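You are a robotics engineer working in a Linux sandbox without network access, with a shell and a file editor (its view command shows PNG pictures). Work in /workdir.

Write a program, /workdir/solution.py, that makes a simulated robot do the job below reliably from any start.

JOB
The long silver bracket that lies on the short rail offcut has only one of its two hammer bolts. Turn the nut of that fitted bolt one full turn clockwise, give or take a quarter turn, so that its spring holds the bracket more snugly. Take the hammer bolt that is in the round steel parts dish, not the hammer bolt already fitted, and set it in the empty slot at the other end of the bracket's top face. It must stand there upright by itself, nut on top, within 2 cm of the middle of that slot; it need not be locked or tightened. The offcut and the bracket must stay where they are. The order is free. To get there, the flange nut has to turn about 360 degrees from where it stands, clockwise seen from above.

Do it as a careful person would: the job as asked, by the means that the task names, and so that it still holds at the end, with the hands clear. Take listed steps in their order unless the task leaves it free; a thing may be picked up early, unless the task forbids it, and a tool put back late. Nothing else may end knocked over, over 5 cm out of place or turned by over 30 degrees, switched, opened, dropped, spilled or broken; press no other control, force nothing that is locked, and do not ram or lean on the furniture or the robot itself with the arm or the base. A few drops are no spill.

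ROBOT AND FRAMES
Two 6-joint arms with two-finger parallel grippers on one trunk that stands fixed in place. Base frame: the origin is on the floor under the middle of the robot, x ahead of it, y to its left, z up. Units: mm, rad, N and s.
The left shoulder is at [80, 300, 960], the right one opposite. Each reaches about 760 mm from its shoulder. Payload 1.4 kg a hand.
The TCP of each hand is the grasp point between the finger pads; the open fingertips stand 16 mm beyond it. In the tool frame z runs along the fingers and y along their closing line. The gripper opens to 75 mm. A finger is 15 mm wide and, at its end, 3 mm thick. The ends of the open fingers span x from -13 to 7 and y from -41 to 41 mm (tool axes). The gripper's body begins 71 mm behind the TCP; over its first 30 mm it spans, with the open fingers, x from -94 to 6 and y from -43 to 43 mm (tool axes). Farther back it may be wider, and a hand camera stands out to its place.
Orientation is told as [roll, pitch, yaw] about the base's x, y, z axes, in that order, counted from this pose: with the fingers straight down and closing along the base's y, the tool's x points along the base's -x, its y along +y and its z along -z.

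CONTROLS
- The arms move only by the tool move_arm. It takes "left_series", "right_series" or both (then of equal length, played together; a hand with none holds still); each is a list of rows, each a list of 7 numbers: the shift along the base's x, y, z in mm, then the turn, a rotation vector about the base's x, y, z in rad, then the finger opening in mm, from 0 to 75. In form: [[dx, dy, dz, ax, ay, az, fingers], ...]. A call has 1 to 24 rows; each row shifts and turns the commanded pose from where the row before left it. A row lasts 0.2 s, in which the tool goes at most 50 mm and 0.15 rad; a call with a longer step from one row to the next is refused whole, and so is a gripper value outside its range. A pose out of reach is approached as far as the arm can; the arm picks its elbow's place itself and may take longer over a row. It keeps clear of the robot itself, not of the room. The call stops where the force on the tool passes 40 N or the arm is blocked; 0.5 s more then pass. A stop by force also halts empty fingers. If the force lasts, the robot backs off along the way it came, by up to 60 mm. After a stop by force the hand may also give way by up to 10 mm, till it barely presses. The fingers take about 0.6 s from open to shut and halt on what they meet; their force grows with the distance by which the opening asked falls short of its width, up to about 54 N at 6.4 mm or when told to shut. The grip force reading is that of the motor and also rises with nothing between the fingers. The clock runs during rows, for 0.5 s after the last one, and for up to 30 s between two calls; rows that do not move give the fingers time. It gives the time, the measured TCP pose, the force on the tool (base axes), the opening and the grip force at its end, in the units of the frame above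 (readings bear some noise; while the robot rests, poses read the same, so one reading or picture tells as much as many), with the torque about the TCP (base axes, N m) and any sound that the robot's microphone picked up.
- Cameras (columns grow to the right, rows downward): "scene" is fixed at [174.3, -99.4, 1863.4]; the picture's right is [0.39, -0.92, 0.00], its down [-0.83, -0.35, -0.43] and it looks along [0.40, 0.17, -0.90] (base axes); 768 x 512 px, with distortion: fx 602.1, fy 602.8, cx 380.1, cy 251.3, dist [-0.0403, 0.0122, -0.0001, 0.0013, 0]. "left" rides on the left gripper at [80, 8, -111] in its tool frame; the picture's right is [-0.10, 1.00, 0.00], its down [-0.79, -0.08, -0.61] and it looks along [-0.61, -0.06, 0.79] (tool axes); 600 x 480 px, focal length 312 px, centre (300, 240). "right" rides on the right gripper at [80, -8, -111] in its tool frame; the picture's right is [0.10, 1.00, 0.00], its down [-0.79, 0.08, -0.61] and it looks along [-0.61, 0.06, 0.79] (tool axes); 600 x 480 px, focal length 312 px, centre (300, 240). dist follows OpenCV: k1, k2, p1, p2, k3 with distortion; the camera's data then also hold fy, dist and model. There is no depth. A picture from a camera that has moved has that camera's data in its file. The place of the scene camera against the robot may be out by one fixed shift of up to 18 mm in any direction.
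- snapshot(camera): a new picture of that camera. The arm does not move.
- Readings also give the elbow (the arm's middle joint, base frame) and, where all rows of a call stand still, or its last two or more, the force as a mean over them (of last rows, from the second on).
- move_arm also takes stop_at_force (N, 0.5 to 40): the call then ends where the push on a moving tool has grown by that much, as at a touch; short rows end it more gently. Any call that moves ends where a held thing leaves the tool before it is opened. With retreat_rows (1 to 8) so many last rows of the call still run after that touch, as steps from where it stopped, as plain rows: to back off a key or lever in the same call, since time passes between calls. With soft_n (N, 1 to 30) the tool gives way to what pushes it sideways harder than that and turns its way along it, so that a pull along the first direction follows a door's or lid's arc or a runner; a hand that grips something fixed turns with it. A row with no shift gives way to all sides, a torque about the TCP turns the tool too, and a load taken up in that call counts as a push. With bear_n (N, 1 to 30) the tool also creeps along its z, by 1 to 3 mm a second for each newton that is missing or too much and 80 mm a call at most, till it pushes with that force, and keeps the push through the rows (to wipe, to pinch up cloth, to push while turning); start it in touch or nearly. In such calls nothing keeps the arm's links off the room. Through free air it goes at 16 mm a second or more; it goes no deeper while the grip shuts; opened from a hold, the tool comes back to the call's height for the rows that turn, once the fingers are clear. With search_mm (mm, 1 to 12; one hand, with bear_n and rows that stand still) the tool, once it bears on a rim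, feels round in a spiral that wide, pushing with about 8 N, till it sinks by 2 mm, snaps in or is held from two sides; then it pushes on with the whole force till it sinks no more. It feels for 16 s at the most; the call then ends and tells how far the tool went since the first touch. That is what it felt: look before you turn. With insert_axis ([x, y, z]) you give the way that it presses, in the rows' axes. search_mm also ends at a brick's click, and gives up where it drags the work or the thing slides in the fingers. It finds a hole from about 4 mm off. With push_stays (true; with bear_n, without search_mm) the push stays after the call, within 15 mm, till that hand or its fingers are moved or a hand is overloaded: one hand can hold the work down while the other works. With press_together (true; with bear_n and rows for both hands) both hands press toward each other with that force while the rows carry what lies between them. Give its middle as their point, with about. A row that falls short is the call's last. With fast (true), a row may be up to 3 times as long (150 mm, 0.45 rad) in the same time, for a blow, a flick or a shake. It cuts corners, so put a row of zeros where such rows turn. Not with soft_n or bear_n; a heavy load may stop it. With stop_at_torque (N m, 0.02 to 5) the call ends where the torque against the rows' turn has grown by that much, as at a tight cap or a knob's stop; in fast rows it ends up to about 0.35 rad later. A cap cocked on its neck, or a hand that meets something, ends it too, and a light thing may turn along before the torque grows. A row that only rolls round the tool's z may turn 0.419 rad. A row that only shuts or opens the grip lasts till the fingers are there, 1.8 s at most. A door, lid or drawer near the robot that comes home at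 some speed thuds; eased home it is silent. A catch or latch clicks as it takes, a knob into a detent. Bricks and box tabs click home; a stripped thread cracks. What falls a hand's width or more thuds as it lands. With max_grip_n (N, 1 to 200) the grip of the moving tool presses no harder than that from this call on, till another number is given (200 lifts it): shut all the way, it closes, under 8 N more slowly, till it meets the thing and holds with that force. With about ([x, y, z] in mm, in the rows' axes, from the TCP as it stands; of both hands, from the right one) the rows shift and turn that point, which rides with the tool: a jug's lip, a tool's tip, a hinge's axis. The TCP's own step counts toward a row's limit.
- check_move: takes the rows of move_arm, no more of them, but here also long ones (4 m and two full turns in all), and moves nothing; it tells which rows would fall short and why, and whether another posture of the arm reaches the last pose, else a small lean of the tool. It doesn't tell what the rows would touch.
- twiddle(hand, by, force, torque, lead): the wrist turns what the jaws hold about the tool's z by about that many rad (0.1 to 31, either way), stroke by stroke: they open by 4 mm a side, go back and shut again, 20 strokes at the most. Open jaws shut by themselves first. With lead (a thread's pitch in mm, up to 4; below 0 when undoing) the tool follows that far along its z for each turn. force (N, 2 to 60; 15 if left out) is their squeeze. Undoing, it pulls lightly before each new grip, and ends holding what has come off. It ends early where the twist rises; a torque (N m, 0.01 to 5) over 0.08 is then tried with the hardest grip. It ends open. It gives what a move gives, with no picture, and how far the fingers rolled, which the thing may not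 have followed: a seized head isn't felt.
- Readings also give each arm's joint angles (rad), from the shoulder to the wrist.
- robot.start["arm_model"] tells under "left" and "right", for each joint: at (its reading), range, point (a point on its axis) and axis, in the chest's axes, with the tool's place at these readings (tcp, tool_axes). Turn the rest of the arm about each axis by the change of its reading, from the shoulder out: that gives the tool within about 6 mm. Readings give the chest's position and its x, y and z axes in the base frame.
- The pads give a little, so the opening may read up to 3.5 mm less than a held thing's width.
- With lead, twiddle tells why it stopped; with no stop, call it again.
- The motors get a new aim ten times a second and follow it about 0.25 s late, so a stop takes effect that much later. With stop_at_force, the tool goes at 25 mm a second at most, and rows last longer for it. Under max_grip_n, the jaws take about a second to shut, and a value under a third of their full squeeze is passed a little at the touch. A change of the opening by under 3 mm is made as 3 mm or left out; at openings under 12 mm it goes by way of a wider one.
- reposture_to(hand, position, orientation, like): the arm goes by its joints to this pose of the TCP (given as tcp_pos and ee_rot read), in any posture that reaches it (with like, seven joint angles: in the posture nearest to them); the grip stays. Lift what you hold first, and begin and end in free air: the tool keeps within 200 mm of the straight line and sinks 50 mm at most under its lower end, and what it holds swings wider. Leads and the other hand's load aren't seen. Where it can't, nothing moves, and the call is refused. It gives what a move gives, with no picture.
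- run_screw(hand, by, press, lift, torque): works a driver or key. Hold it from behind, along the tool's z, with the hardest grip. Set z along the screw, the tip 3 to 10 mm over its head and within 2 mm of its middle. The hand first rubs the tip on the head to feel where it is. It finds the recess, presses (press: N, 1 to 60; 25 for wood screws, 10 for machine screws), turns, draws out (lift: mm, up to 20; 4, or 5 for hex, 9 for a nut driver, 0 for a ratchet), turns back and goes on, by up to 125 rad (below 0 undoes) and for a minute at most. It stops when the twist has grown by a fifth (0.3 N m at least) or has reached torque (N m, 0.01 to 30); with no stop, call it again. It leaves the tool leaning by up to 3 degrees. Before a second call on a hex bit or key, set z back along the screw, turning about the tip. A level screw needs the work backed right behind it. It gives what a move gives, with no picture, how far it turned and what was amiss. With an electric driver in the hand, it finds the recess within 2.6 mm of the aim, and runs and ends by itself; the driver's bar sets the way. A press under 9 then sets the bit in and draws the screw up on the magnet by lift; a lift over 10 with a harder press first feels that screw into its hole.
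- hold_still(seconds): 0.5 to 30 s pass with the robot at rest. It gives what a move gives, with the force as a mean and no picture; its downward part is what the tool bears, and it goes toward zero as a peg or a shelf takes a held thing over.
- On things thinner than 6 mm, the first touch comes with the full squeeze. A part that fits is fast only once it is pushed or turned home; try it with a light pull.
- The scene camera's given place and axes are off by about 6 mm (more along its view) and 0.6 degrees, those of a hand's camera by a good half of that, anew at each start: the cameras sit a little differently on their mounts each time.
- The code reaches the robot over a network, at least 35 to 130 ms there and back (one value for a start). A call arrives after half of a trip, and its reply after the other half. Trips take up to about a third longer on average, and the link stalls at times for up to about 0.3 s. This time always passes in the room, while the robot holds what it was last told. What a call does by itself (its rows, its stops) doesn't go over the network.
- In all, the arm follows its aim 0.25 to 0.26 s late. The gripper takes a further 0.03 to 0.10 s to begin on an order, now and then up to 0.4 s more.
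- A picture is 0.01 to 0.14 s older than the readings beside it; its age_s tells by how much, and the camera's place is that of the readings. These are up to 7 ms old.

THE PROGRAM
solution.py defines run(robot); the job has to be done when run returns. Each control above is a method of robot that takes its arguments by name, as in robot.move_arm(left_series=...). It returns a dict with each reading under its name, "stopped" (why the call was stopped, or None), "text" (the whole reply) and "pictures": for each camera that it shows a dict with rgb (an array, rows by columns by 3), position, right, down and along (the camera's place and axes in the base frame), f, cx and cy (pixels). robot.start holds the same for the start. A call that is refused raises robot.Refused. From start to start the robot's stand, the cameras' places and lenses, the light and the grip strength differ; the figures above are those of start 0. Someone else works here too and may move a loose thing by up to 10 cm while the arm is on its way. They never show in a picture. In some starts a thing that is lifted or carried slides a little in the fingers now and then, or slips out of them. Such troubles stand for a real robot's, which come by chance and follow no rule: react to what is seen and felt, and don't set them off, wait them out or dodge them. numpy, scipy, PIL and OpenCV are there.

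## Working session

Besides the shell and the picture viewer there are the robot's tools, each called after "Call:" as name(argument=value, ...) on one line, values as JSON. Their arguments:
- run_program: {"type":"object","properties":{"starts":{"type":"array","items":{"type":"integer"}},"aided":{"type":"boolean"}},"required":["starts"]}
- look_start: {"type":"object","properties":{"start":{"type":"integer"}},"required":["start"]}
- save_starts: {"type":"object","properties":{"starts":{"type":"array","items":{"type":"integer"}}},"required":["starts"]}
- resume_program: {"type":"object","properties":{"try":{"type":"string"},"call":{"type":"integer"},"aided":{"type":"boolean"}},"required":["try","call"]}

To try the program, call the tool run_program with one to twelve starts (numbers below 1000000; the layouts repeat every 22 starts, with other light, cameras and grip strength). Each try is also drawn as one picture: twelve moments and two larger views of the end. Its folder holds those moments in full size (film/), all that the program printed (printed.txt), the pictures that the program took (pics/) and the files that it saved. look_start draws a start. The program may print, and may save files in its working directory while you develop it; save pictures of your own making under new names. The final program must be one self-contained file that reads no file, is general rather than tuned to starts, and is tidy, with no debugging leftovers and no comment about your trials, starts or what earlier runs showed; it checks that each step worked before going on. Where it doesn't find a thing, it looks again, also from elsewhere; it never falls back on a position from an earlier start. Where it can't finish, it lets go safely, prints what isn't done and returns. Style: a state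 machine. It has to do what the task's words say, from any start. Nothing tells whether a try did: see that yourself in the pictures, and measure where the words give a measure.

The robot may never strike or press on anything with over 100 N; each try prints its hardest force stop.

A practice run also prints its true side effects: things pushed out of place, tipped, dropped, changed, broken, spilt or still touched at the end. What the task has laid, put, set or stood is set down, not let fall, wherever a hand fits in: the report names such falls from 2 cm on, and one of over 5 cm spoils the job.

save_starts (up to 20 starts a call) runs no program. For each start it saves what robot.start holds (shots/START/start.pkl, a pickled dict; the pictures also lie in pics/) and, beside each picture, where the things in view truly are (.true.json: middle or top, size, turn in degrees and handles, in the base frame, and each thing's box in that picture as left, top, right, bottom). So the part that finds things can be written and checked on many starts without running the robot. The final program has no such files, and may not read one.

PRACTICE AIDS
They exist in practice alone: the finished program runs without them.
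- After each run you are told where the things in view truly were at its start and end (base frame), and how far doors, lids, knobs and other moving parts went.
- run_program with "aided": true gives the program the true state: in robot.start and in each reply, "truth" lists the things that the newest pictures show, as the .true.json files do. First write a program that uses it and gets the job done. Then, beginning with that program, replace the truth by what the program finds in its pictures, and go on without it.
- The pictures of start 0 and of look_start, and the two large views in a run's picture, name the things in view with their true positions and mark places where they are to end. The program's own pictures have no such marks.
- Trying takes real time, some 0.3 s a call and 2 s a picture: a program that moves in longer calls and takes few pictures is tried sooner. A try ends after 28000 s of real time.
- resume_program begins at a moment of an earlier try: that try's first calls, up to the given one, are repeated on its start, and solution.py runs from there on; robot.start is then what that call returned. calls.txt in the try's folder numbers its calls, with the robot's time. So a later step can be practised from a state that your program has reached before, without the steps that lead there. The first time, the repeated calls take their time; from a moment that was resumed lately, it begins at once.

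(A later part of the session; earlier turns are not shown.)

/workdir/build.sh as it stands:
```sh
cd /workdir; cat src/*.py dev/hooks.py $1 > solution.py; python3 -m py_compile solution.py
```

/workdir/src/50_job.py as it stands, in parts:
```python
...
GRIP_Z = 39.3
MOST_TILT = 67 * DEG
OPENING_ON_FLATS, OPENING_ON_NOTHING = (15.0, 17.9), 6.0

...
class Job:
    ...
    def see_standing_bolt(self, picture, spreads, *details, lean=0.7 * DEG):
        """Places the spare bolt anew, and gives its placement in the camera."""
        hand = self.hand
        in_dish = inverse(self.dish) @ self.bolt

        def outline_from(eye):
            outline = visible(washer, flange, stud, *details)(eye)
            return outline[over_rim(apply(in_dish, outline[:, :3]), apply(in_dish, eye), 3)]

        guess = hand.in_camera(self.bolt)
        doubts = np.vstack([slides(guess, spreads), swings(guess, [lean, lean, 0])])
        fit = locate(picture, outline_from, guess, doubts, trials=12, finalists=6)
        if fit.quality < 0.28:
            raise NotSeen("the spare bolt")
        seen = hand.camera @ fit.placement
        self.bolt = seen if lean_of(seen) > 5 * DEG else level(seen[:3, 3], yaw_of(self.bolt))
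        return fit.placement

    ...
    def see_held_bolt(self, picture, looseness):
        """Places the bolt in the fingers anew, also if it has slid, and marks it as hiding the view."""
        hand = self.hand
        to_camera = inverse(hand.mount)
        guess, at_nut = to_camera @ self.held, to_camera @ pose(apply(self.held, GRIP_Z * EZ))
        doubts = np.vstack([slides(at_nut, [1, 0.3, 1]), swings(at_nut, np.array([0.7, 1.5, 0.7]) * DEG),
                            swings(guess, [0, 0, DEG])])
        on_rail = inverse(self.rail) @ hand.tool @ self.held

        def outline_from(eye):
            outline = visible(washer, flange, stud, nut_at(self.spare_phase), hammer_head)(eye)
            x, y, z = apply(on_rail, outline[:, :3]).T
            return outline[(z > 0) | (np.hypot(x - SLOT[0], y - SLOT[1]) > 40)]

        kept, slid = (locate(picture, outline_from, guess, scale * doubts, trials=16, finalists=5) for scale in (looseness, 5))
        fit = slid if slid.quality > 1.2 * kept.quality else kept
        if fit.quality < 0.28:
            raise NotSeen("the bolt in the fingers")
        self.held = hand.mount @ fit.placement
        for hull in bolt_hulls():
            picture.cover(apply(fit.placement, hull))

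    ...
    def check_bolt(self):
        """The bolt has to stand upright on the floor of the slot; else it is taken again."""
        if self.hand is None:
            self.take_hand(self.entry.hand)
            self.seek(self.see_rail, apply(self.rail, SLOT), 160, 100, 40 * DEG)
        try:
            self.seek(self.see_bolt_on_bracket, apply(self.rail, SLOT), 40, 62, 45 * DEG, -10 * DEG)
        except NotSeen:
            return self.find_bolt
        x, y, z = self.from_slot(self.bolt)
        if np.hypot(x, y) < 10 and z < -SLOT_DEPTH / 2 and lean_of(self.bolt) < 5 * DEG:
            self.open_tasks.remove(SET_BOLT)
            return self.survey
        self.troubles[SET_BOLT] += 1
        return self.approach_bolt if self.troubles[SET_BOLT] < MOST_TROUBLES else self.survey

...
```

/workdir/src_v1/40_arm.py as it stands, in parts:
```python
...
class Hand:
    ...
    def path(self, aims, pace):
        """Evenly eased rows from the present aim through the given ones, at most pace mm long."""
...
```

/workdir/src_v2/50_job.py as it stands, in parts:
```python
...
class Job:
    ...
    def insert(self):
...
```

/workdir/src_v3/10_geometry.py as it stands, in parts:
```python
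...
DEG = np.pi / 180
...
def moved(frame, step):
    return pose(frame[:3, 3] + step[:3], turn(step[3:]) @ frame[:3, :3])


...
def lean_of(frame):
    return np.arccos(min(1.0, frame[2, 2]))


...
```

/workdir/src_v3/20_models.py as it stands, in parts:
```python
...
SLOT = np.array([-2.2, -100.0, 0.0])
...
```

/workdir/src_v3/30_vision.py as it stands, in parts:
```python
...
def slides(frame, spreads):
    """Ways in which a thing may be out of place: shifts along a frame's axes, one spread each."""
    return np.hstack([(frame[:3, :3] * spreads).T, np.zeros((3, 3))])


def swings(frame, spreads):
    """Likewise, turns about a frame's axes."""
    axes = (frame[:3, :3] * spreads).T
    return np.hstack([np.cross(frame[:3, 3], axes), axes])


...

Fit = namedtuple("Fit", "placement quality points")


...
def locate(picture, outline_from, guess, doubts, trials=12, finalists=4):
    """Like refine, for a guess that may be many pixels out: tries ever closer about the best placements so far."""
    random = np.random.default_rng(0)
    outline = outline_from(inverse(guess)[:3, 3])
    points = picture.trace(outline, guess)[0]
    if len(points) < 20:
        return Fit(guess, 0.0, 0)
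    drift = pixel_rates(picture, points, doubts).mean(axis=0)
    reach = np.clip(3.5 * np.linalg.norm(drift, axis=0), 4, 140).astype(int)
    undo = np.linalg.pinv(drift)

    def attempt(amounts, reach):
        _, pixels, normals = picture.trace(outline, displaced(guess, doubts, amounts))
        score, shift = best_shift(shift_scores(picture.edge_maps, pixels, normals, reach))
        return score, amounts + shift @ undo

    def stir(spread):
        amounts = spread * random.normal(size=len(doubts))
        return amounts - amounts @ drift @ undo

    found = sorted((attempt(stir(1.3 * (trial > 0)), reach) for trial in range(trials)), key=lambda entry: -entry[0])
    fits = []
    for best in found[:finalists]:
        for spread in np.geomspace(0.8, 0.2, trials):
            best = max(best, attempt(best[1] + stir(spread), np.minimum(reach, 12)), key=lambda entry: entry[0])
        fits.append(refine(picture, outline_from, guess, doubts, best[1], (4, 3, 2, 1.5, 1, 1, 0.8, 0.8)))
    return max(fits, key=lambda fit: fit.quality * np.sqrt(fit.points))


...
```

```bash
cd /workdir && python3 - <<'EOF'
def edit(p,*pairs):
    s=open(p).read()
    for a,b in pairs:
        assert s.count(a)==1,(a,s.count(a));s=s.replace(a,b)
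    open(p,'w').write(s)
edit('src/30_vision.py',
('''Fit = namedtuple("Fit", "placement quality points")
''','''class Fit(namedtuple("Fit", "placement quality points")):
    """A thing's pose in the camera, how well its outline lies on edges (0 to 1), and with how many points."""

    @property
    def weight(self):
        return self.quality * np.sqrt(self.points)
'''),
('''    return max(fits, key=lambda fit: fit.quality * np.sqrt(fit.points))
''','''    return max(fits, key=lambda fit: fit.weight)


def follow(picture, outline_from, guess, doubts, wide_doubts):
    """Like locate, for a thing that has most likely stayed as it was, but may have moved."""
    stayed, strayed = (locate(picture, outline_from, guess, ways, trials=14, finalists=6) for ways in (doubts, wide_doubts))
    return strayed if strayed.quality > 1.2 * stayed.quality and strayed.weight > 1.2 * stayed.weight else stayed
'''))
edit('src/50_job.py',
('''        doubts = np.vstack([slides(guess, spreads), swings(guess, [lean, lean, 0])])
        fit = locate(picture, outline_from, guess, doubts, trials=12, finalists=6)
''','''        doubts, wide_doubts = (np.vstack([slides(guess, sizes), swings(guess, [lean, lean, 0])])
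                               for sizes in (spreads, np.add(spreads, (10, 10, 0))))
        fit = follow(picture, outline_from, guess, doubts, wide_doubts)
'''),
('''        kept, slid = (locate(picture, outline_from, guess, scale * doubts, trials=16, finalists=5) for scale in (looseness, 5))
        fit = slid if slid.quality > 1.2 * kept.quality else kept
''','''        fit = follow(picture, outline_from, guess, looseness * doubts, 5 * doubts)
'''),
("lean_of(seen) > 5 * DEG","lean_of(seen) > UPRIGHT"),
("lean_of(self.bolt) < 5 * DEG","lean_of(self.bolt) < UPRIGHT"),
("MOST_TILT = 67 * DEG\n","MOST_TILT, UPRIGHT = 67 * DEG, 6.5 * DEG\n"))
EOF
cd dev && time python3 fp1.py 23.1001 23.2002 23.3003 23.70008 23.80009 23.90010 | sed -E 's/\([0-9. ]*( [0-9.]+ [0-9.]+)\)/(\1)/g'
```

```text
23.1001 0   0( 0.53 0.53)   0( 0.53 0.53)   0( 0.53 0.53)   0( 0.53 0.53)   0( 0.53 0.53)   0( 0.53 0.53)   -(0.13)   -(0.12)
23.1001 1   0(0.57 0.57)   1(0.58 0.57)   1(0.58 0.57)   0(0.39 0.57)   0(0.12 0.57)   -(0.26 0.29)   -(0.11 0.18)   -(0.20 0.23)
23.1001 2   0(0.54 0.54)   1(0.54 0.54)   0(0.54 0.54)   1(0.53 0.54)   0(0.17 0.53)   -(0.16 0.18)   -(0.12 0.15)   -(0.08 0.12)
23.1001 3   0(0.49 0.49)   1(0.48 0.49)   0(0.37 0.49)   0(0.36 0.49)   0(0.09 0.49)   -(0.12 0.14)   -(0.08 0.13)   -(0.13 0.09)
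23.1001 4   0(0.47 0.47)   1(0.45 0.47)   0(0.21 0.47)   0(0.10 0.47)   -(0.17 0.14)   -(0.20 0.26)   -(0.16 0.19)   -(0.06 0.15)
23.2002 0   0( 0.62 0.62)   0( 0.62 0.62)   0( 0.62 0.62)   0( 0.62 0.62)   0( 0.62 0.62)   0( 0.62 0.62)   -(0.10)   -(0.12)
23.2002 1   0(0.57 0.57)   0(0.58 0.57)   0(0.57 0.57)   0(0.17 0.57)   0(0.11 0.57)  56(0.31 0.31)   -(0.12 0.19) 114(0.21 0.29)
23.2002 2   0(0.46 0.45)   0(0.46 0.46)   1(0.45 0.46)   5(0.40 0.46)   0(0.18 0.45)   0(0.16 0.45)   -(0.13 0.21)   -(0.11 0.05)
23.2002 3   0(0.52 0.32)   1(0.51 0.36)  33(0.26 0.32)  26(0.32 0.34)  32(0.26 0.36)  41(0.25 0.36)  45(0.17 0.31) 100(0.29 0.27)
23.2002 4   0(0.49 0.50)   7(0.43 0.50)   3(0.24 0.46)   -(0.05 0.09)   -(0.00 0.00)  17(0.18 0.38)  80(0.28 0.15)   -(0.00 0.00)
23.3003 0   0( 0.61 0.61)   0( 0.61 0.61)   0( 0.61 0.61)   0( 0.61 0.61)   0( 0.61 0.61)   -(0.14)   -(0.11)   -(0.15)
23.3003 1   0(0.60 0.60)   0(0.60 0.60)   1(0.59 0.60)   0(0.36 0.60)   0(0.43 0.60)   0(0.16 0.60)   -(0.26 0.28)   7(0.18 0.39)
23.3003 2   0(0.52 0.52)   0(0.51 0.52)   1(0.51 0.52)   1(0.51 0.51)   -(0.23 0.22)   0(0.15 0.52)  10(0.07 0.32)   -(0.09 0.14)
23.3003 3   0(0.46 0.46)   1(0.45 0.46)   0(0.24 0.46)   0(0.36 0.47)   0(0.19 0.47)   -(0.13 0.17)   -(0.10 0.08)   -(0.12 0.17)
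23.3003 4   0(0.47 0.47)   0(0.32 0.47)   0(0.10 0.47)   -(0.16 0.16)   0(0.16 0.47)   -(0.10 0.22)   -(0.13 0.24)   -(0.08 0.21)
23.70008 0   0( 0.57 0.57)   0( 0.57 0.57)   0( 0.57 0.57)   0( 0.57 0.57)   0( 0.57 0.57)   0( 0.57 0.57)   -(0.17)   -(0.15)
23.70008 1   0(0.53 0.53)   0(0.53 0.53)   1(0.53 0.53)   -(0.24 0.15)   0(0.17 0.53)   -(0.20 0.14)   -(0.20 0.22)   -(0.20 0.13)
23.70008 2   0(0.49 0.49)   0(0.49 0.49)   1(0.49 0.49)   1(0.48 0.49)   0(0.27 0.49)   -(0.13 0.14)   -(0.11 0.14)   -(0.17 0.16)
23.70008 3   0(0.41 0.41)   2(0.38 0.41)   0(0.33 0.41)   0(0.11 0.41)   -(0.16 0.11)   -(0.17 0.19)   -(0.13 0.24)   -(0.15 0.10)
23.70008 4   0(0.45 0.45)   2(0.40 0.45)   0(0.10 0.45)   0(0.09 0.45)   1(0.22 0.45)   -(0.12 0.21)   -(0.19 0.24)   -(0.15 0.19)
23.80009 0   0( 0.64 0.64)   0( 0.64 0.64)   0( 0.64 0.64)   0( 0.64 0.64)   0( 0.64 0.64)   -(0.14)   -(0.13)   -(0.16)
23.80009 1   0(0.66 0.66)   0(0.66 0.66)   0(0.67 0.66)   0(0.43 0.66)   0(0.17 0.66)  57(0.23 0.33)   0(0.14 0.66)   -(0.17 0.17)
23.80009 2   0(0.50 0.50)   0(0.50 0.50)   0(0.50 0.50)   0(0.15 0.50)   0(0.18 0.50)   0(0.15 0.51)   -(0.16 0.17)   -(0.08 0.16)
23.80009 3   0(0.46 0.46)   1(0.46 0.46)   0(0.35 0.46)   0(0.33 0.46)   -(0.19 0.20)   -(0.17 0.21)   -(0.12 0.24)   -(0.13 0.18)
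23.80009 4   0(0.47 0.47)   5(0.43 0.47)   0(0.37 0.47)   -(0.20 0.17)   0(0.17 0.48)   -(0.16 0.28)  97(0.15 0.32)   -(0.12 0.10)
23.90010 0   0( 0.58 0.58)   0( 0.58 0.58)   0( 0.58 0.58)   0( 0.58 0.58)   0( 0.58 0.58)   0( 0.58 0.58)   -(0.11)   -(0.14)
23.90010 1   0(0.65 0.65)   0(0.65 0.65)   0(0.64 0.65)   0(0.14 0.65)   0(0.22 0.65)   -(0.16 0.09)  72(0.36 0.35)   -(0.20 0.13)
23.90010 2   0(0.49 0.49)   0(0.49 0.49)   0(0.49 0.49)   0(0.13 0.49)   0(0.16 0.49)   -(0.15 0.17)   -(0.13 0.14)   -(0.12 0.14)
23.90010 3   0(0.45 0.46)   1(0.45 0.46)   0(0.21 0.45)   0(0.15 0.46)   0(0.19 0.46)   -(0.13 0.13)   -(0.08 0.14)   -(0.09 0.12)
23.90010 4   0(0.50 0.50)   1(0.17 0.50)   1(0.32 0.50)   -(0.26 0.20)   1(0.17 0.50)   -(0.18 0.24)   -(0.19 0.12)   -(0.16 0.23)
real	1m23.147s
user	1m23.213s
sys	0m0.124s
```

```bash
cd /workdir && cat > dev/ed.py <<'EOF'
def edit(p,*pairs):
    s=open(p).read()
    for a,b in pairs:
        assert s.count(a)==1,(a,s.count(a));s=s.replace(a,b)
    open(p,'w').write(s)
EOF
python3 - <<'EOF'
import sys;sys.path.insert(0,'dev')
from ed import edit
edit('src/30_vision.py',("return strayed if strayed.quality > 1.2 * stayed.quality and strayed.weight > 1.2 * stayed.weight else stayed",
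"return strayed if strayed.quality > 0.37 and strayed.weight > 1.2 * stayed.weight else stayed"))
EOF
cat > dev/sum.sh <<'EOF'
for d in /workdir/runs/$1*; do echo "## $(basename $d) $(cat $d/printed.txt | tr '\n' ';')"; grep -E "TROUBLE|STOP|SOUND|Traceback|settle False" $d/notes.txt | cut -c1-170; 
awk '/ mount q/{m=m" "$4} / held q/{h=h" "substr($4,1,4)} / bolt q/{b=b" "substr($4,1,4)} / nut q/{if(n==""||$4<n)n=$4} / rail q/{if(r==""||$4<r)r=$4} /AT SLOT/{s=$0} END{print "  m"m" h"h" b"b" n "n" r "r; print "  "substr(s,1,78)}' $d/notes.txt; done
EOF
sh build.sh && echo ok
```

```text
ok
```

Call:
run_program(starts=[26,27,29,30,31,32,33,34,35,36,37,38])

```text
start 26: the program ran to its end; ended at 214 s after 126 calls; force stops 0; side effects: none; picture: runs/024_start26/film.png
truly, at the start (base frame, mm): flange nut middle [535.0, 112.0, 976.0], turned to 0.0 degrees (shut 0.0, open 1438.0); hammer bolt middle [560.0, -170.0, 890.0], turned 180.0 degrees; long bracket middle [519.0, 62.0, 916.0], turned 90.0 degrees; sprung washer middle [560.0, -170.0, 878.0], slid to -0.0 (shut 0.0, open 18.0); flange nut middle [560.0, -170.0, 904.0], turned to 0.0 degrees (shut 0.0, open 1438.0); steel parts dish middle [560.0, -170.0, 871.0], turned 180.0 degrees; rail offcut middle [535.0, 112.0, 900.0], turned 90.0 degrees; hammer bolt middle [535.0, 112.0, 962.0], turned -180.0 degrees; sprung washer middle [535.0, 112.0, 961.0], slid to 11.0 (shut 0.0, open 18.0); short bracket middle [720.0, -20.0, 856.0], turned -110.0 degrees
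truly, at the end (base frame, mm): flange nut middle [535.0, 111.0, 974.0], turned to 361.0 degrees (shut 0.0, open 1438.0); hammer bolt middle [533.0, 12.0, 976.0], turned 180.0 degrees; long bracket middle [519.0, 62.0, 916.0], turned 90.0 degrees; sprung washer middle [535.0, 111.0, 961.0], slid to 11.0 (shut 0.0, open 18.0); hammer bolt middle [535.0, 111.0, 962.0], turned 180.0 degrees; rail offcut middle [535.0, 112.0, 900.0], turned 90.0 degrees; steel parts dish middle [560.0, -170.0, 871.0], turned 180.0 degrees; flange nut middle [533.0, 12.0, 990.0], turned to 0.1 degrees (shut 0.0, open 1438.0); sprung washer middle [533.0, 12.0, 964.0], slid to -0.0 (shut 0.0, open 18.0)
truly, parts that move: flange nut turns from 0 (shut) to 1438 (open) degrees: 0 at the start, 0 to 77 on the way, 77 at the end; sprung washer slides from 0 (shut) to 18 (open) mm: -0 at the start, -0 to 11 on the way, -0 at the end; flange nut turns from 0 (shut) to 1438 (open) degrees: 0 at the start, 0 to 0 on the way, 0 at the end; flange nut turns from 0 (shut) to 1438 (open) degrees: 107.1 at the start, 107.1 to 257.8 on the way, 257.8 at the end; flange nut turns from 0 (shut) to 1438 (open) degrees: 258.5 at the start, 258.5 to 288 on the way, 288 at the end; flange nut turns from 0 (shut) to 1438 (open) degrees: 317.7 at the start, 317.7 to 361 on the way, 361 at the end; flange nut turns from 0 (shut) to 1438 (open) degrees: 0 at the start, 0 to 0 on the way, 0 at the end; flange nut turns from 0 (shut) to 1438 (open) degrees: 0 at the start, 0 to 0 on the way, 0 at the end

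start 27: the program ran to its end; ended at 218 s after 131 calls; force stops 0; side effects: none; picture: runs/024_start27/film.png
truly, at the start (base frame, mm): flange nut middle [535.0, 162.0, 976.0], turned to 0.0 degrees (shut 0.0, open 1438.0); hammer bolt middle [560.0, -120.0, 890.0], turned 180.0 degrees; long bracket middle [519.0, 112.0, 916.0], turned 90.0 degrees; sprung washer middle [560.0, -120.0, 878.0], slid to -0.0 (shut 0.0, open 18.0); flange nut middle [560.0, -120.0, 904.0], turned to 0.0 degrees (shut 0.0, open 1438.0); steel parts dish middle [560.0, -120.0, 871.0], turned 180.0 degrees; rail offcut middle [535.0, 162.0, 900.0], turned 90.0 degrees; hammer bolt middle [535.0, 162.0, 962.0], turned -180.0 degrees; sprung washer middle [535.0, 162.0, 961.0], slid to 11.0 (shut 0.0, open 18.0); ring spanner middle [747.0, 254.0, 854.0], turned -168.0 degrees
truly, at the end (base frame, mm): flange nut middle [535.0, 161.0, 974.0], turned to 358.4 degrees (shut 0.0, open 1438.0); hammer bolt middle [533.0, 62.0, 976.0], turned 179.0 degrees; long bracket middle [519.0, 112.0, 916.0], turned 90.0 degrees; sprung washer middle [535.0, 161.0, 961.0], slid to 11.0 (shut 0.0, open 18.0); hammer bolt middle [535.0, 161.0, 962.0], turned 177.0 degrees; rail offcut middle [535.0, 162.0, 900.0], turned 90.0 degrees; flange nut middle [533.0, 62.0, 990.0], turned to 0.3 degrees (shut 0.0, open 1438.0); sprung washer middle [533.0, 62.0, 964.0], slid to -0.0 (shut 0.0, open 18.0); steel parts dish middle [560.0, -120.0, 871.0], turned -180.0 degrees
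truly, parts that move: flange nut turns from 0 (shut) to 1438 (open) degrees: 0 at the start, 0 to 102.6 on the way, 102.6 at the end; sprung washer slides from 0 (shut) to 18 (open) mm: -0 at the start, -0 to 11 on the way, -0 at the end; flange nut turns from 0 (shut) to 1438 (open) degrees: 0 at the start, 0 to 0 on the way, 0 at the end; flange nut turns from 0 (shut) to 1438 (open) degrees: 134.1 at the start, 134.1 to 194 on the way, 194 at the end; flange nut turns from 0 (shut) to 1438 (open) degrees: 195.2 at the start, 195.2 to 283.1 on the way, 283.1 at the end; flange nut turns from 0 (shut) to 1438 (open) degrees: 311.5 at the start, 311.5 to 358.4 on the way, 358.4 at the end; flange nut turns from 0 (shut) to 1438 (open) degrees: 0 at the start, 0 to 0 on the way, 0 at the end; flange nut turns from 0 (shut) to 1438 (open) degrees: 0 at the start, 0 to 0 on the way, 0 at the end

start 29: the program ran to its end; ended at 234 s after 135 calls; force stops 0; side effects: none; picture: runs/024_start29/film.png
truly, at the start (base frame, mm): flange nut middle [535.0, 112.0, 976.0], turned to 0.0 degrees (shut 0.0, open 1438.0); hammer bolt middle [560.0, -170.0, 890.0], turned 180.0 degrees; long bracket middle [519.0, 62.0, 916.0], turned 90.0 degrees; sprung washer middle [560.0, -170.0, 878.0], slid to -0.0 (shut 0.0, open 18.0); flange nut middle [560.0, -170.0, 904.0], turned to 0.0 degrees (shut 0.0, open 1438.0); steel parts dish middle [560.0, -170.0, 871.0], turned 180.0 degrees; rail offcut middle [535.0, 112.0, 900.0], turned 90.0 degrees; hammer bolt middle [535.0, 112.0, 962.0], turned -180.0 degrees; sprung washer middle [535.0, 112.0, 961.0], slid to 11.0 (shut 0.0, open 18.0); short bracket middle [720.0, -20.0, 856.0], turned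 -110.0 degrees
truly, at the end (base frame, mm): flange nut middle [534.0, 112.0, 974.0], turned to 362.4 degrees (shut 0.0, open 1438.0); hammer bolt middle [532.0, 11.0, 976.0], turned -179.0 degrees; long bracket middle [519.0, 62.0, 916.0], turned 90.0 degrees; sprung washer middle [534.0, 112.0, 961.0], slid to 11.0 (shut 0.0, open 18.0); hammer bolt middle [534.0, 112.0, 962.0], turned -179.0 degrees; rail offcut middle [535.0, 112.0, 900.0], turned 90.0 degrees; steel parts dish middle [560.0, -170.0, 871.0], turned -180.0 degrees; flange nut middle [532.0, 11.0, 990.0], turned to 0.0 degrees (shut 0.0, open 1438.0); sprung washer middle [532.0, 11.0, 964.0], slid to -0.0 (shut 0.0, open 18.0)
truly, parts that move: flange nut turns from 0 (shut) to 1438 (open) degrees: 0 at the start, 0 to 77.8 on the way, 77.8 at the end; sprung washer slides from 0 (shut) to 18 (open) mm: -0 at the start, -0 to 11 on the way, -0 at the end; flange nut turns from 0 (shut) to 1438 (open) degrees: 0 at the start, 0 to 0 on the way, -0 at the end; flange nut turns from 0 (shut) to 1438 (open) degrees: 78.9 at the start, 78.9 to 78.9 on the way, 78.9 at the end; flange nut turns from 0 (shut) to 1438 (open) degrees: 108.7 at the start, 108.7 to 291.5 on the way, 291.5 at the end; flange nut turns from 0 (shut) to 1438 (open) degrees: 322 at the start, 322 to 362.4 on the way, 362.4 at the end; flange nut turns from 0 (shut) to 1438 (open) degrees: 0 at the start, 0 to 0 on the way, 0 at the end; flange nut turns from 0 (shut) to 1438 (open) degrees: 0 at the start, 0 to 0 on the way, 0 at the end

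start 30: the program ran to its end; ended at 226 s after 137 calls; force stops 0; side effects: none; picture: runs/024_start30/film.png
truly, at the start (base frame, mm): flange nut middle [535.0, 162.0, 976.0], turned to 0.0 degrees (shut 0.0, open 1438.0); hammer bolt middle [560.0, -120.0, 890.0], turned 180.0 degrees; long bracket middle [519.0, 112.0, 916.0], turned 90.0 degrees; sprung washer middle [560.0, -120.0, 878.0], slid to -0.0 (shut 0.0, open 18.0); flange nut middle [560.0, -120.0, 904.0], turned to 0.0 degrees (shut 0.0, open 1438.0); steel parts dish middle [560.0, -120.0, 871.0], turned 180.0 degrees; rail offcut middle [535.0, 162.0, 900.0], turned 90.0 degrees; hammer bolt middle [535.0, 162.0, 962.0], turned -180.0 degrees; sprung washer middle [535.0, 162.0, 961.0], slid to 11.0 (shut 0.0, open 18.0); ring spanner middle [747.0, 254.0, 854.0], turned -168.0 degrees
truly, at the end (base frame, mm): flange nut middle [535.0, 161.0, 974.0], turned to 361.5 degrees (shut 0.0, open 1438.0); hammer bolt middle [532.0, 61.0, 976.0], turned 180.0 degrees; long bracket middle [519.0, 112.0, 916.0], turned 90.0 degrees; sprung washer middle [535.0, 161.0, 961.0], slid to 11.0 (shut 0.0, open 18.0); hammer bolt middle [535.0, 161.0, 962.0], turned 179.0 degrees; rail offcut middle [535.0, 162.0, 900.0], turned 90.0 degrees; flange nut middle [532.0, 61.0, 990.0], turned to 0.1 degrees (shut 0.0, open 1438.0); sprung washer middle [532.0, 61.0, 964.0], slid to -0.0 (shut 0.0, open 18.0); steel parts dish middle [560.0, -120.0, 871.0], turned -180.0 degrees; ring spanner middle [747.0, 254.0, 854.0], turned -168.0 degrees
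truly, parts that move: flange nut turns from 0 (shut) to 1438 (open) degrees: 0 at the start, 0 to 73.2 on the way, 73.2 at the end; sprung washer slides from 0 (shut) to 18 (open) mm: -0 at the start, -0 to 11 on the way, -0 at the end; flange nut turns from 0 (shut) to 1438 (open) degrees: 0 at the start, 0 to 0 on the way, -0 at the end; flange nut turns from 0 (shut) to 1438 (open) degrees: 104 at the start, 104 to 256.3 on the way, 256.3 at the end; flange nut turns from 0 (shut) to 1438 (open) degrees: 194.1 at the start, 194.1 to 286.5 on the way, 286.5 at the end; flange nut turns from 0 (shut) to 1438 (open) degrees: 315.9 at the start, 315.9 to 361.5 on the way, 361.5 at the end; flange nut turns from 0 (shut) to 1438 (open) degrees: 0 at the start, 0 to 0 on the way, 0 at the end; flange nut turns from 0 (shut) to 1438 (open) degrees: 0 at the start, 0 to 0 on the way, 0 at the end

start 31: the program ran to its end; ended at 229 s after 143 calls; force stops 0; side effects: none; picture: runs/024_start31/film.png
truly, at the start (base frame, mm): flange nut middle [535.0, 112.0, 976.0], turned to 0.0 degrees (shut 0.0, open 1438.0); hammer bolt middle [560.0, -170.0, 890.0], turned 180.0 degrees; long bracket middle [519.0, 62.0, 916.0], turned 90.0 degrees; sprung washer middle [560.0, -170.0, 878.0], slid to -0.0 (shut 0.0, open 18.0); flange nut middle [560.0, -170.0, 904.0], turned to 0.0 degrees (shut 0.0, open 1438.0); steel parts dish middle [560.0, -170.0, 871.0], turned 180.0 degrees; rail offcut middle [535.0, 112.0, 900.0], turned 90.0 degrees; hammer bolt middle [535.0, 112.0, 962.0], turned -180.0 degrees; sprung washer middle [535.0, 112.0, 961.0], slid to 11.0 (shut 0.0, open 18.0); short bracket middle [720.0, -20.0, 856.0], turned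 -110.0 degrees
truly, at the end (base frame, mm): flange nut middle [535.0, 111.0, 974.0], turned to 362.2 degrees (shut 0.0, open 1438.0); hammer bolt middle [533.0, 12.0, 976.0], turned 180.0 degrees; long bracket middle [519.0, 62.0, 916.0], turned 90.0 degrees; sprung washer middle [535.0, 111.0, 961.0], slid to 11.0 (shut 0.0, open 18.0); hammer bolt middle [535.0, 111.0, 962.0], turned 180.0 degrees; rail offcut middle [535.0, 112.0, 900.0], turned 90.0 degrees; steel parts dish middle [560.0, -170.0, 871.0], turned 180.0 degrees; flange nut middle [533.0, 12.0, 990.0], turned to 0.0 degrees (shut 0.0, open 1438.0); sprung washer middle [533.0, 12.0, 964.0], slid to -0.0 (shut 0.0, open 18.0)
truly, parts that move: flange nut turns from 0 (shut) to 1438 (open) degrees: 0 at the start, 0 to 77.1 on the way, 77.1 at the end; sprung washer slides from 0 (shut) to 18 (open) mm: -0 at the start, -0 to 11 on the way, -0 at the end; flange nut turns from 0 (shut) to 1438 (open) degrees: 0 at the start, 0 to 0 on the way, 0 at the end; flange nut turns from 0 (shut) to 1438 (open) degrees: 107.7 at the start, 107.7 to 287.9 on the way, 287.9 at the end; flange nut turns from 0 (shut) to 1438 (open) degrees: 318.4 at the start, 318.4 to 318.4 on the way, 318.4 at the end; flange nut turns from 0 (shut) to 1438 (open) degrees: 319 at the start, 319 to 362.2 on the way, 362.2 at the end; flange nut turns from 0 (shut) to 1438 (open) degrees: 0 at the start, 0 to 0 on the way, 0 at the end; flange nut turns from 0 (shut) to 1438 (open) degrees: 0 at the start, 0 to 0 on the way, 0 at the end

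start 32: the program ran to its end; ended at 227 s after 132 calls; force stops 0; side effects: none; picture: runs/024_start32/film.png
truly, at the start (base frame, mm): flange nut middle [535.0, 162.0, 976.0], turned to 0.0 degrees (shut 0.0, open 1438.0); hammer bolt middle [560.0, -120.0, 890.0], turned 180.0 degrees; long bracket middle [519.0, 112.0, 916.0], turned 90.0 degrees; sprung washer middle [560.0, -120.0, 878.0], slid to -0.0 (shut 0.0, open 18.0); flange nut middle [560.0, -120.0, 904.0], turned to 0.0 degrees (shut 0.0, open 1438.0); steel parts dish middle [560.0, -120.0, 871.0], turned 180.0 degrees; rail offcut middle [535.0, 162.0, 900.0], turned 90.0 degrees; hammer bolt middle [535.0, 162.0, 962.0], turned -180.0 degrees; sprung washer middle [535.0, 162.0, 961.0], slid to 11.0 (shut 0.0, open 18.0); ring spanner middle [747.0, 254.0, 854.0], turned -168.0 degrees
truly, at the end (base frame, mm): flange nut middle [535.0, 162.0, 974.0], turned to 361.1 degrees (shut 0.0, open 1438.0); hammer bolt middle [533.0, 62.0, 976.0], turned 180.0 degrees; long bracket middle [519.0, 112.0, 916.0], turned 90.0 degrees; sprung washer middle [535.0, 162.0, 961.0], slid to 11.0 (shut 0.0, open 18.0); hammer bolt middle [535.0, 162.0, 962.0], turned 179.0 degrees; rail offcut middle [535.0, 162.0, 900.0], turned 90.0 degrees; flange nut middle [533.0, 62.0, 990.0], turned to 0.9 degrees (shut 0.0, open 1438.0); sprung washer middle [533.0, 62.0, 964.0], slid to -0.0 (shut 0.0, open 18.0); steel parts dish middle [560.0, -120.0, 871.0], turned -180.0 degrees; ring spanner middle [747.0, 254.0, 854.0], turned -168.0 degrees
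truly, parts that move: flange nut turns from 0 (shut) to 1438 (open) degrees: 0 at the start, 0 to 74.5 on the way, 74.5 at the end; sprung washer slides from 0 (shut) to 18 (open) mm: -0 at the start, -0 to 11 on the way, -0 at the end; flange nut turns from 0 (shut) to 1438 (open) degrees: 0 at the start, 0 to 0 on the way, 0 at the end; flange nut turns from 0 (shut) to 1438 (open) degrees: 104.7 at the start, 104.7 to 284.8 on the way, 284.8 at the end; flange nut turns from 0 (shut) to 1438 (open) degrees: 314.3 at the start, 314.3 to 361.1 on the way, 361.1 at the end; flange nut turns from 0 (shut) to 1438 (open) degrees: 0 at the start, 0 to 0 on the way, 0 at the end; flange nut turns from 0 (shut) to 1438 (open) degrees: 0 at the start, 0 to 0 on the way, 0 at the end; flange nut turns from 0 (shut) to 1438 (open) degrees: 0 at the start, 0 to 0 on the way, 0 at the end

start 33: the program ran to its end; ended at 227 s after 132 calls; force stops 0; side effects: none; picture: runs/024_start33/film.png
truly, at the start (base frame, mm): flange nut middle [535.0, 112.0, 976.0], turned to 0.0 degrees (shut 0.0, open 1438.0); hammer bolt middle [560.0, -170.0, 890.0], turned 180.0 degrees; long bracket middle [519.0, 62.0, 916.0], turned 90.0 degrees; sprung washer middle [560.0, -170.0, 878.0], slid to -0.0 (shut 0.0, open 18.0); flange nut middle [560.0, -170.0, 904.0], turned to 0.0 degrees (shut 0.0, open 1438.0); steel parts dish middle [560.0, -170.0, 871.0], turned 180.0 degrees; rail offcut middle [535.0, 112.0, 900.0], turned 90.0 degrees; hammer bolt middle [535.0, 112.0, 962.0], turned -180.0 degrees; sprung washer middle [535.0, 112.0, 961.0], slid to 11.0 (shut 0.0, open 18.0); short bracket middle [720.0, -20.0, 856.0], turned -110.0 degrees
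truly, at the end (base frame, mm): flange nut middle [535.0, 112.0, 974.0], turned to 361.6 degrees (shut 0.0, open 1438.0); hammer bolt middle [533.0, 12.0, 976.0], turned -180.0 degrees; long bracket middle [519.0, 62.0, 916.0], turned 90.0 degrees; sprung washer middle [535.0, 112.0, 961.0], slid to 11.0 (shut 0.0, open 18.0); hammer bolt middle [535.0, 112.0, 962.0], turned 178.0 degrees; rail offcut middle [535.0, 112.0, 900.0], turned 90.0 degrees; steel parts dish middle [560.0, -170.0, 871.0], turned -180.0 degrees; flange nut middle [533.0, 12.0, 990.0], turned to 0.0 degrees (shut 0.0, open 1438.0); sprung washer middle [533.0, 12.0, 964.0], slid to -0.0 (shut 0.0, open 18.0)
truly, parts that move: flange nut turns from 0 (shut) to 1438 (open) degrees: 0 at the start, 0 to 80.3 on the way, 80.3 at the end; sprung washer slides from 0 (shut) to 18 (open) mm: -0 at the start, -0 to 11 on the way, -0 at the end; flange nut turns from 0 (shut) to 1438 (open) degrees: 0 at the start, 0 to 0 on the way, 0 at the end; flange nut turns from 0 (shut) to 1438 (open) degrees: 110.1 at the start, 110.1 to 290.4 on the way, 290.4 at the end; flange nut turns from 0 (shut) to 1438 (open) degrees: 320.1 at the start, 320.1 to 361.6 on the way, 361.6 at the end; flange nut turns from 0 (shut) to 1438 (open) degrees: -0 at the start, -0 to -0 on the way, -0 at the end; flange nut turns from 0 (shut) to 1438 (open) degrees: 0 at the start, 0 to 0 on the way, 0 at the end; flange nut turns from 0 (shut) to 1438 (open) degrees: 0 at the start, 0 to 0 on the way, 0 at the end

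start 34: the program ran to its end; ended at 214 s after 128 calls; force stops 0; side effects: none; picture: runs/024_start34/film.png
truly, at the start (base frame, mm): flange nut middle [535.0, 162.0, 976.0], turned to 0.0 degrees (shut 0.0, open 1438.0); hammer bolt middle [560.0, -120.0, 890.0], turned 180.0 degrees; long bracket middle [519.0, 112.0, 916.0], turned 90.0 degrees; sprung washer middle [560.0, -120.0, 878.0], slid to -0.0 (shut 0.0, open 18.0); flange nut middle [560.0, -120.0, 904.0], turned to 0.0 degrees (shut 0.0, open 1438.0); steel parts dish middle [560.0, -120.0, 871.0], turned 180.0 degrees; rail offcut middle [535.0, 162.0, 900.0], turned 90.0 degrees; hammer bolt middle [535.0, 162.0, 962.0], turned -180.0 degrees; sprung washer middle [535.0, 162.0, 961.0], slid to 11.0 (shut 0.0, open 18.0); ring spanner middle [747.0, 254.0, 854.0], turned -168.0 degrees
truly, at the end (base frame, mm): flange nut middle [535.0, 162.0, 974.0], turned to 361.2 degrees (shut 0.0, open 1438.0); hammer bolt middle [532.0, 61.0, 976.0], turned -180.0 degrees; long bracket middle [519.0, 112.0, 916.0], turned 90.0 degrees; sprung washer middle [535.0, 162.0, 961.0], slid to 11.0 (shut 0.0, open 18.0); hammer bolt middle [535.0, 162.0, 962.0], turned 179.0 degrees; rail offcut middle [535.0, 162.0, 900.0], turned 90.0 degrees; flange nut middle [532.0, 61.0, 990.0], turned to 0.0 degrees (shut 0.0, open 1438.0); sprung washer middle [532.0, 61.0, 964.0], slid to -0.0 (shut 0.0, open 18.0); steel parts dish middle [560.0, -120.0, 871.0], turned -180.0 degrees
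truly, parts that move: flange nut turns from 0 (shut) to 1438 (open) degrees: 0 at the start, 0 to 102.3 on the way, 102.3 at the end; sprung washer slides from 0 (shut) to 18 (open) mm: -0 at the start, -0 to 11 on the way, -0 at the end; flange nut turns from 0 (shut) to 1438 (open) degrees: 0 at the start, 0 to 0 on the way, 0 at the end; flange nut turns from 0 (shut) to 1438 (open) degrees: 131.9 at the start, 131.9 to 282.8 on the way, 282.8 at the end; flange nut turns from 0 (shut) to 1438 (open) degrees: 312.4 at the start, 312.4 to 361.2 on the way, 361.2 at the end; flange nut turns from 0 (shut) to 1438 (open) degrees: -0 at the start, -0 to -0 on the way, -0 at the end; flange nut turns from 0 (shut) to 1438 (open) degrees: 0 at the start, 0 to 0 on the way, 0 at the end; flange nut turns from 0 (shut) to 1438 (open) degrees: 0 at the start, 0 to 0 on the way, 0 at the end

start 35: the program ran to its end; ended at 215 s after 126 calls; force stops 0; side effects: none; picture: runs/024_start35/film.png
truly, at the start (base frame, mm): flange nut middle [535.0, 162.0, 976.0], turned to 0.0 degrees (shut 0.0, open 1438.0); hammer bolt middle [560.0, -120.0, 890.0], turned 180.0 degrees; long bracket middle [519.0, 112.0, 916.0], turned 90.0 degrees; sprung washer middle [560.0, -120.0, 878.0], slid to -0.0 (shut 0.0, open 18.0); flange nut middle [560.0, -120.0, 904.0], turned to 0.0 degrees (shut 0.0, open 1438.0); steel parts dish middle [560.0, -120.0, 871.0], turned 180.0 degrees; rail offcut middle [535.0, 162.0, 900.0], turned 90.0 degrees; hammer bolt middle [535.0, 162.0, 962.0], turned -180.0 degrees; sprung washer middle [535.0, 162.0, 961.0], slid to 11.0 (shut 0.0, open 18.0); ring spanner middle [747.0, 254.0, 854.0], turned -168.0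 degrees
truly, at the end (base frame, mm): flange nut middle [534.0, 162.0, 974.0], turned to 364.4 degrees (shut 0.0, open 1438.0); hammer bolt middle [532.0, 61.0, 976.0], turned 180.0 degrees; long bracket middle [519.0, 112.0, 916.0], turned 90.0 degrees; sprung washer middle [534.0, 162.0, 961.0], slid to 11.0 (shut 0.0, open 18.0); hammer bolt middle [534.0, 162.0, 962.0], turned -179.0 degrees; rail offcut middle [535.0, 162.0, 900.0], turned 90.0 degrees; flange nut middle [532.0, 61.0, 990.0], turned to 0.3 degrees (shut 0.0, open 1438.0); sprung washer middle [532.0, 61.0, 964.0], slid to -0.0 (shut 0.0, open 18.0); steel parts dish middle [560.0, -120.0, 871.0], turned -180.0 degrees
truly, parts that move: flange nut turns from 0 (shut) to 1438 (open) degrees: 0 at the start, 0 to 71.7 on the way, 71.6 at the end; sprung washer slides from 0 (shut) to 18 (open) mm: -0 at the start, -0 to 11 on the way, -0 at the end; flange nut turns from 0 (shut) to 1438 (open) degrees: 0 at the start, 0 to 0 on the way, 0 at the end; flange nut turns from 0 (shut) to 1438 (open) degrees: 74.2 at the start, 74.2 to 74.2 on the way, 74.2 at the end; flange nut turns from 0 (shut) to 1438 (open) degrees: 105.3 at the start, 105.3 to 287.1 on the way, 287.1 at the end; flange nut turns from 0 (shut) to 1438 (open) degrees: 313.7 at the start, 313.7 to 364.4 on the way, 364.4 at the end; flange nut turns from 0 (shut) to 1438 (open) degrees: 0 at the start, 0 to 0 on the way, 0 at the end; flange nut turns from 0 (shut) to 1438 (open) degrees: 0 at the start, 0 to 0 on the way, 0 at the end

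start 36: the program ran to its end; ended at 211 s after 126 calls; force stops 0; side effects: none; picture: runs/024_start36/film.png
truly, at the start (base frame, mm): flange nut middle [535.0, 162.0, 976.0], turned to 0.0 degrees (shut 0.0, open 1438.0); hammer bolt middle [560.0, -120.0, 890.0], turned 180.0 degrees; long bracket middle [519.0, 112.0, 916.0], turned 90.0 degrees; sprung washer middle [560.0, -120.0, 878.0], slid to -0.0 (shut 0.0, open 18.0); flange nut middle [560.0, -120.0, 904.0], turned to 0.0 degrees (shut 0.0, open 1438.0); steel parts dish middle [560.0, -120.0, 871.0], turned 180.0 degrees; rail offcut middle [535.0, 162.0, 900.0], turned 90.0 degrees; hammer bolt middle [535.0, 162.0, 962.0], turned -180.0 degrees; sprung washer middle [535.0, 162.0, 961.0], slid to 11.0 (shut 0.0, open 18.0); ring spanner middle [747.0, 254.0, 854.0], turned -168.0 degrees
truly, at the end (base frame, mm): flange nut middle [536.0, 162.0, 974.0], turned to 365.8 degrees (shut 0.0, open 1438.0); hammer bolt middle [532.0, 61.0, 976.0], turned 180.0 degrees; long bracket middle [519.0, 112.0, 916.0], turned 90.0 degrees; sprung washer middle [536.0, 162.0, 961.0], slid to 11.0 (shut 0.0, open 18.0); hammer bolt middle [536.0, 162.0, 962.0], turned -177.0 degrees; rail offcut middle [535.0, 162.0, 900.0], turned 90.0 degrees; flange nut middle [532.0, 61.0, 990.0], turned to 0.0 degrees (shut 0.0, open 1438.0); sprung washer middle [532.0, 61.0, 964.0], slid to -0.0 (shut 0.0, open 18.0); steel parts dish middle [560.0, -120.0, 871.0], turned -180.0 degrees
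truly, parts that move: flange nut turns from 0 (shut) to 1438 (open) degrees: 0 at the start, 0 to 0 on the way, 0 at the end; sprung washer slides from 0 (shut) to 18 (open) mm: -0 at the start, -0 to 11 on the way, -0 at the end; flange nut turns from 0 (shut) to 1438 (open) degrees: 0 at the start, 0 to 0 on the way, 0 at the end; flange nut turns from 0 (shut) to 1438 (open) degrees: 13.9 at the start, 13.9 to 85.7 on the way, 85.4 at the end; flange nut turns from 0 (shut) to 1438 (open) degrees: 109.9 at the start, 109.9 to 287.7 on the way, 287.7 at the end; flange nut turns from 0 (shut) to 1438 (open) degrees: 318 at the start, 318 to 365.8 on the way, 365.8 at the end; flange nut turns from 0 (shut) to 1438 (open) degrees: 0 at the start, 0 to 0 on the way, 0 at the end; flange nut turns from 0 (shut) to 1438 (open) degrees: 0 at the start, 0 to 0 on the way, 0 at the end

start 37: the program ran to its end; ended at 214 s after 129 calls; force stops 0; side effects: none; picture: runs/024_start37/film.png
truly, at the start (base frame, mm): flange nut middle [535.0, 162.0, 976.0], turned to 0.0 degrees (shut 0.0, open 1438.0); hammer bolt middle [560.0, -120.0, 890.0], turned 180.0 degrees; long bracket middle [519.0, 112.0, 916.0], turned 90.0 degrees; sprung washer middle [560.0, -120.0, 878.0], slid to -0.0 (shut 0.0, open 18.0); flange nut middle [560.0, -120.0, 904.0], turned to 0.0 degrees (shut 0.0, open 1438.0); steel parts dish middle [560.0, -120.0, 871.0], turned 180.0 degrees; rail offcut middle [535.0, 162.0, 900.0], turned 90.0 degrees; hammer bolt middle [535.0, 162.0, 962.0], turned -180.0 degrees; sprung washer middle [535.0, 162.0, 961.0], slid to 11.0 (shut 0.0, open 18.0); ring spanner middle [747.0, 254.0, 854.0], turned -168.0 degrees
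truly, at the end (base frame, mm): flange nut middle [535.0, 162.0, 974.0], turned to 362.9 degrees (shut 0.0, open 1438.0); hammer bolt middle [532.0, 62.0, 976.0], turned 180.0 degrees; long bracket middle [519.0, 112.0, 916.0], turned 90.0 degrees; sprung washer middle [535.0, 162.0, 961.0], slid to 11.0 (shut 0.0, open 18.0); hammer bolt middle [535.0, 162.0, 962.0], turned 179.0 degrees; rail offcut middle [535.0, 162.0, 900.0], turned 90.0 degrees; flange nut middle [532.0, 62.0, 990.0], turned to 0.4 degrees (shut 0.0, open 1438.0); sprung washer middle [532.0, 62.0, 964.0], slid to -0.0 (shut 0.0, open 18.0); steel parts dish middle [560.0, -120.0, 871.0], turned -180.0 degrees
truly, parts that move: flange nut turns from 0 (shut) to 1438 (open) degrees: 0 at the start, 0 to 103.3 on the way, 103.3 at the end; sprung washer slides from 0 (shut) to 18 (open) mm: -0 at the start, -0 to 11 on the way, -0 at the end; flange nut turns from 0 (shut) to 1438 (open) degrees: 0 at the start, 0 to 0 on the way, -0 at the end; flange nut turns from 0 (shut) to 1438 (open) degrees: 134.2 at the start, 134.2 to 285.4 on the way, 285.4 at the end; flange nut turns from 0 (shut) to 1438 (open) degrees: 314.9 at the start, 314.9 to 362.9 on the way, 362.9 at the end; flange nut turns from 0 (shut) to 1438 (open) degrees: 0 at the start, 0 to 0 on the way, 0 at the end; flange nut turns from 0 (shut) to 1438 (open) degrees: 0 at the start, 0 to 0 on the way, 0 at the end; flange nut turns from 0 (shut) to 1438 (open) degrees: 0 at the start, 0 to 0 on the way, 0 at the end

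start 38: the program ran to its end; ended at 214 s after 129 calls; force stops 0; side effects: none; picture: runs/024_start38/film.png
truly, at the start (base frame, mm): flange nut middle [535.0, 162.0, 976.0], turned to 0.0 degrees (shut 0.0, open 1438.0); hammer bolt middle [560.0, -120.0, 890.0], turned 180.0 degrees; long bracket middle [519.0, 112.0, 916.0], turned 90.0 degrees; sprung washer middle [560.0, -120.0, 878.0], slid to -0.0 (shut 0.0, open 18.0); flange nut middle [560.0, -120.0, 904.0], turned to 0.0 degrees (shut 0.0, open 1438.0); steel parts dish middle [560.0, -120.0, 871.0], turned 180.0 degrees; rail offcut middle [535.0, 162.0, 900.0], turned 90.0 degrees; hammer bolt middle [535.0, 162.0, 962.0], turned -180.0 degrees; sprung washer middle [535.0, 162.0, 961.0], slid to 11.0 (shut 0.0, open 18.0); ring spanner middle [747.0, 254.0, 854.0], turned -168.0 degrees
truly, at the end (base frame, mm): flange nut middle [534.0, 162.0, 974.0], turned to 362.9 degrees (shut 0.0, open 1438.0); hammer bolt middle [532.0, 61.0, 976.0], turned -180.0 degrees; long bracket middle [519.0, 112.0, 916.0], turned 90.0 degrees; sprung washer middle [534.0, 162.0, 961.0], slid to 11.0 (shut 0.0, open 18.0); hammer bolt middle [534.0, 162.0, 962.0], turned -179.0 degrees; rail offcut middle [535.0, 162.0, 900.0], turned 90.0 degrees; flange nut middle [532.0, 61.0, 990.0], turned to 0.0 degrees (shut 0.0, open 1438.0); sprung washer middle [532.0, 61.0, 964.0], slid to -0.0 (shut 0.0, open 18.0); steel parts dish middle [560.0, -120.0, 871.0], turned -180.0 degrees
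truly, parts that move: flange nut turns from 0 (shut) to 1438 (open) degrees: 0 at the start, 0 to 101.3 on the way, 101.3 at the end; sprung washer slides from 0 (shut) to 18 (open) mm: -0 at the start, -0 to 11 on the way, -0 at the end; flange nut turns from 0 (shut) to 1438 (open) degrees: 0 at the start, 0 to 0 on the way, -0 at the end; flange nut turns from 0 (shut) to 1438 (open) degrees: 130.8 at the start, 130.8 to 190.8 on the way, 190.8 at the end; flange nut turns from 0 (shut) to 1438 (open) degrees: 192 at the start, 192 to 252 on the way, 252 at the end; flange nut turns from 0 (shut) to 1438 (open) degrees: 252.6 at the start, 252.6 to 282.3 on the way, 282.3 at the end; flange nut turns from 0 (shut) to 1438 (open) degrees: 311.1 at the start, 311.1 to 362.9 on the way, 362.9 at the end; flange nut turns from 0 (shut) to 1438 (open) degrees: 0 at the start, 0 to 0 on the way, 0 at the end
```

```bash
cd /workdir; sh dev/sum.sh 024
```

```text
## 024_start26 
  m 0.74/106 0.85/106 h 0.46 0.57 0.51 0.54 b 0.61 0.59 0.53 0.46 0.51 0.56 n 0.44/91 r 0.52/295
  [118] AT SLOT [-15.16  -5.1   -7.49] [18.93  6.66 -6.74] [ 1.15 -0.88 -0.4 ] [
## 024_start27 
  m 0.70/106 0.83/106 h 0.46 0.51 0.49 0.48 b 0.59 0.59 0.49 0.42 0.47 0.43 0.49 n 0.34/91 r 0.44/312
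  [122] AT SLOT [-14.38  -5.11  -6.8 ] [19.84  6.28 -5.79] [ 1.74 -1.1  -0.98] [
## 024_start29 
  m 0.76/106 0.73/106 h 0.39 0.50 0.49 0.44 b 0.52 0.53 0.45 0.37 0.40 0.49 n 0.41/85 r 0.47/174
  [127] AT SLOT [-13.24  -5.8   -8.92] [20.83  5.95 -7.86] [ 0.72 -1.57 -0.39] [
## 024_start30 
  m 0.68/106 0.80/106 h 0.41 0.50 0.48 0.44 b 0.56 0.56 0.44 0.35 0.42 0.43 0.49 n 0.37/85 r 0.43/288
  [129] AT SLOT [-14.96  -5.68  -8.65] [19.18  5.75 -6.99] [ 1.49 -2.26 -0.94] [
## 024_start31 
  m 0.81/106 0.84/106 h 0.48 0.57 0.48 0.54 b 0.62 0.62 0.54 0.47 0.48 0.57 n 0.46/91 r 0.55/298
  [135] AT SLOT [-18.39  -6.38  -4.19] [15.41  5.79 -7.14] [1.88 5.64 0.21] [-4.
## 024_start32 
  m 0.69/106 0.80/106 h 0.46 0.56 0.55 0.54 b 0.55 0.62 0.52 0.44 0.49 0.54 n 0.43/91 r 0.53/323
  [124] AT SLOT [-14.41  -5.67  -8.46] [19.8  5.6 -7.1] [ 1.57 -1.79 -1.16] [-4.
## 024_start33 
  m 0.78/106 0.80/106 h 0.40 0.52 0.46 0.46 b 0.55 0.52 0.45 0.40 0.46 0.51 n 0.46/91 r 0.50/419
  [124] AT SLOT [-13.31  -5.38  -8.23] [20.75  6.26 -6.41] [ 0.84 -2.77 -0.59] [
## 024_start34 
  m 0.69/106 0.81/106 h 0.47 0.56 0.51 0.52 b 0.55 0.64 0.52 0.44 0.51 0.52 n 0.39/91 r 0.54/314
  [119] AT SLOT [-15.31  -5.62  -8.07] [18.78  6.07 -7.08] [ 1.38 -1.19 -0.49] [
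## 024_start35 
  m 0.68/106 0.82/106 h 0.39 0.56 0.51 0.51 b 0.56 0.58 0.46 0.40 0.47 0.49 n 0.38/85 r 0.46/318
  [117] AT SLOT [-13.29  -5.82  -8.89] [20.91  5.53 -7.74] [ 1.28 -1.51 -1.07] [
## 024_start36 
  m 0.69/106 0.81/106 h 0.40 0.52 0.48 0.52 b 0.55 0.54 0.46 0.36 0.42 0.45 n 0.38/84 r 0.44/326
  [118] AT SLOT [-14.38  -5.7   -8.87] [19.81  5.66 -7.81] [ 0.94 -1.45 -1.04] [
## 024_start37 
  m 0.68/106 0.81/106 h 0.52 0.61 0.57 0.55 b 0.59 0.64 0.48 0.48 0.51 0.58 n 0.40/85 r 0.50/321
  [120] AT SLOT [-15.21  -5.35  -7.16] [18.96  6.18 -6.66] [ 1.8  -0.22 -0.79] [
## 024_start38 
  m 0.73/106 0.79/106 h 0.43 0.53 0.53 0.45 b 0.52 0.57 0.46 0.38 0.46 0.51 n 0.43/91 r 0.51/317
  [120] AT SLOT [-14.56  -5.63  -8.61] [19.51  6.17 -7.74] [ 1.45 -0.97 -0.32] [
```

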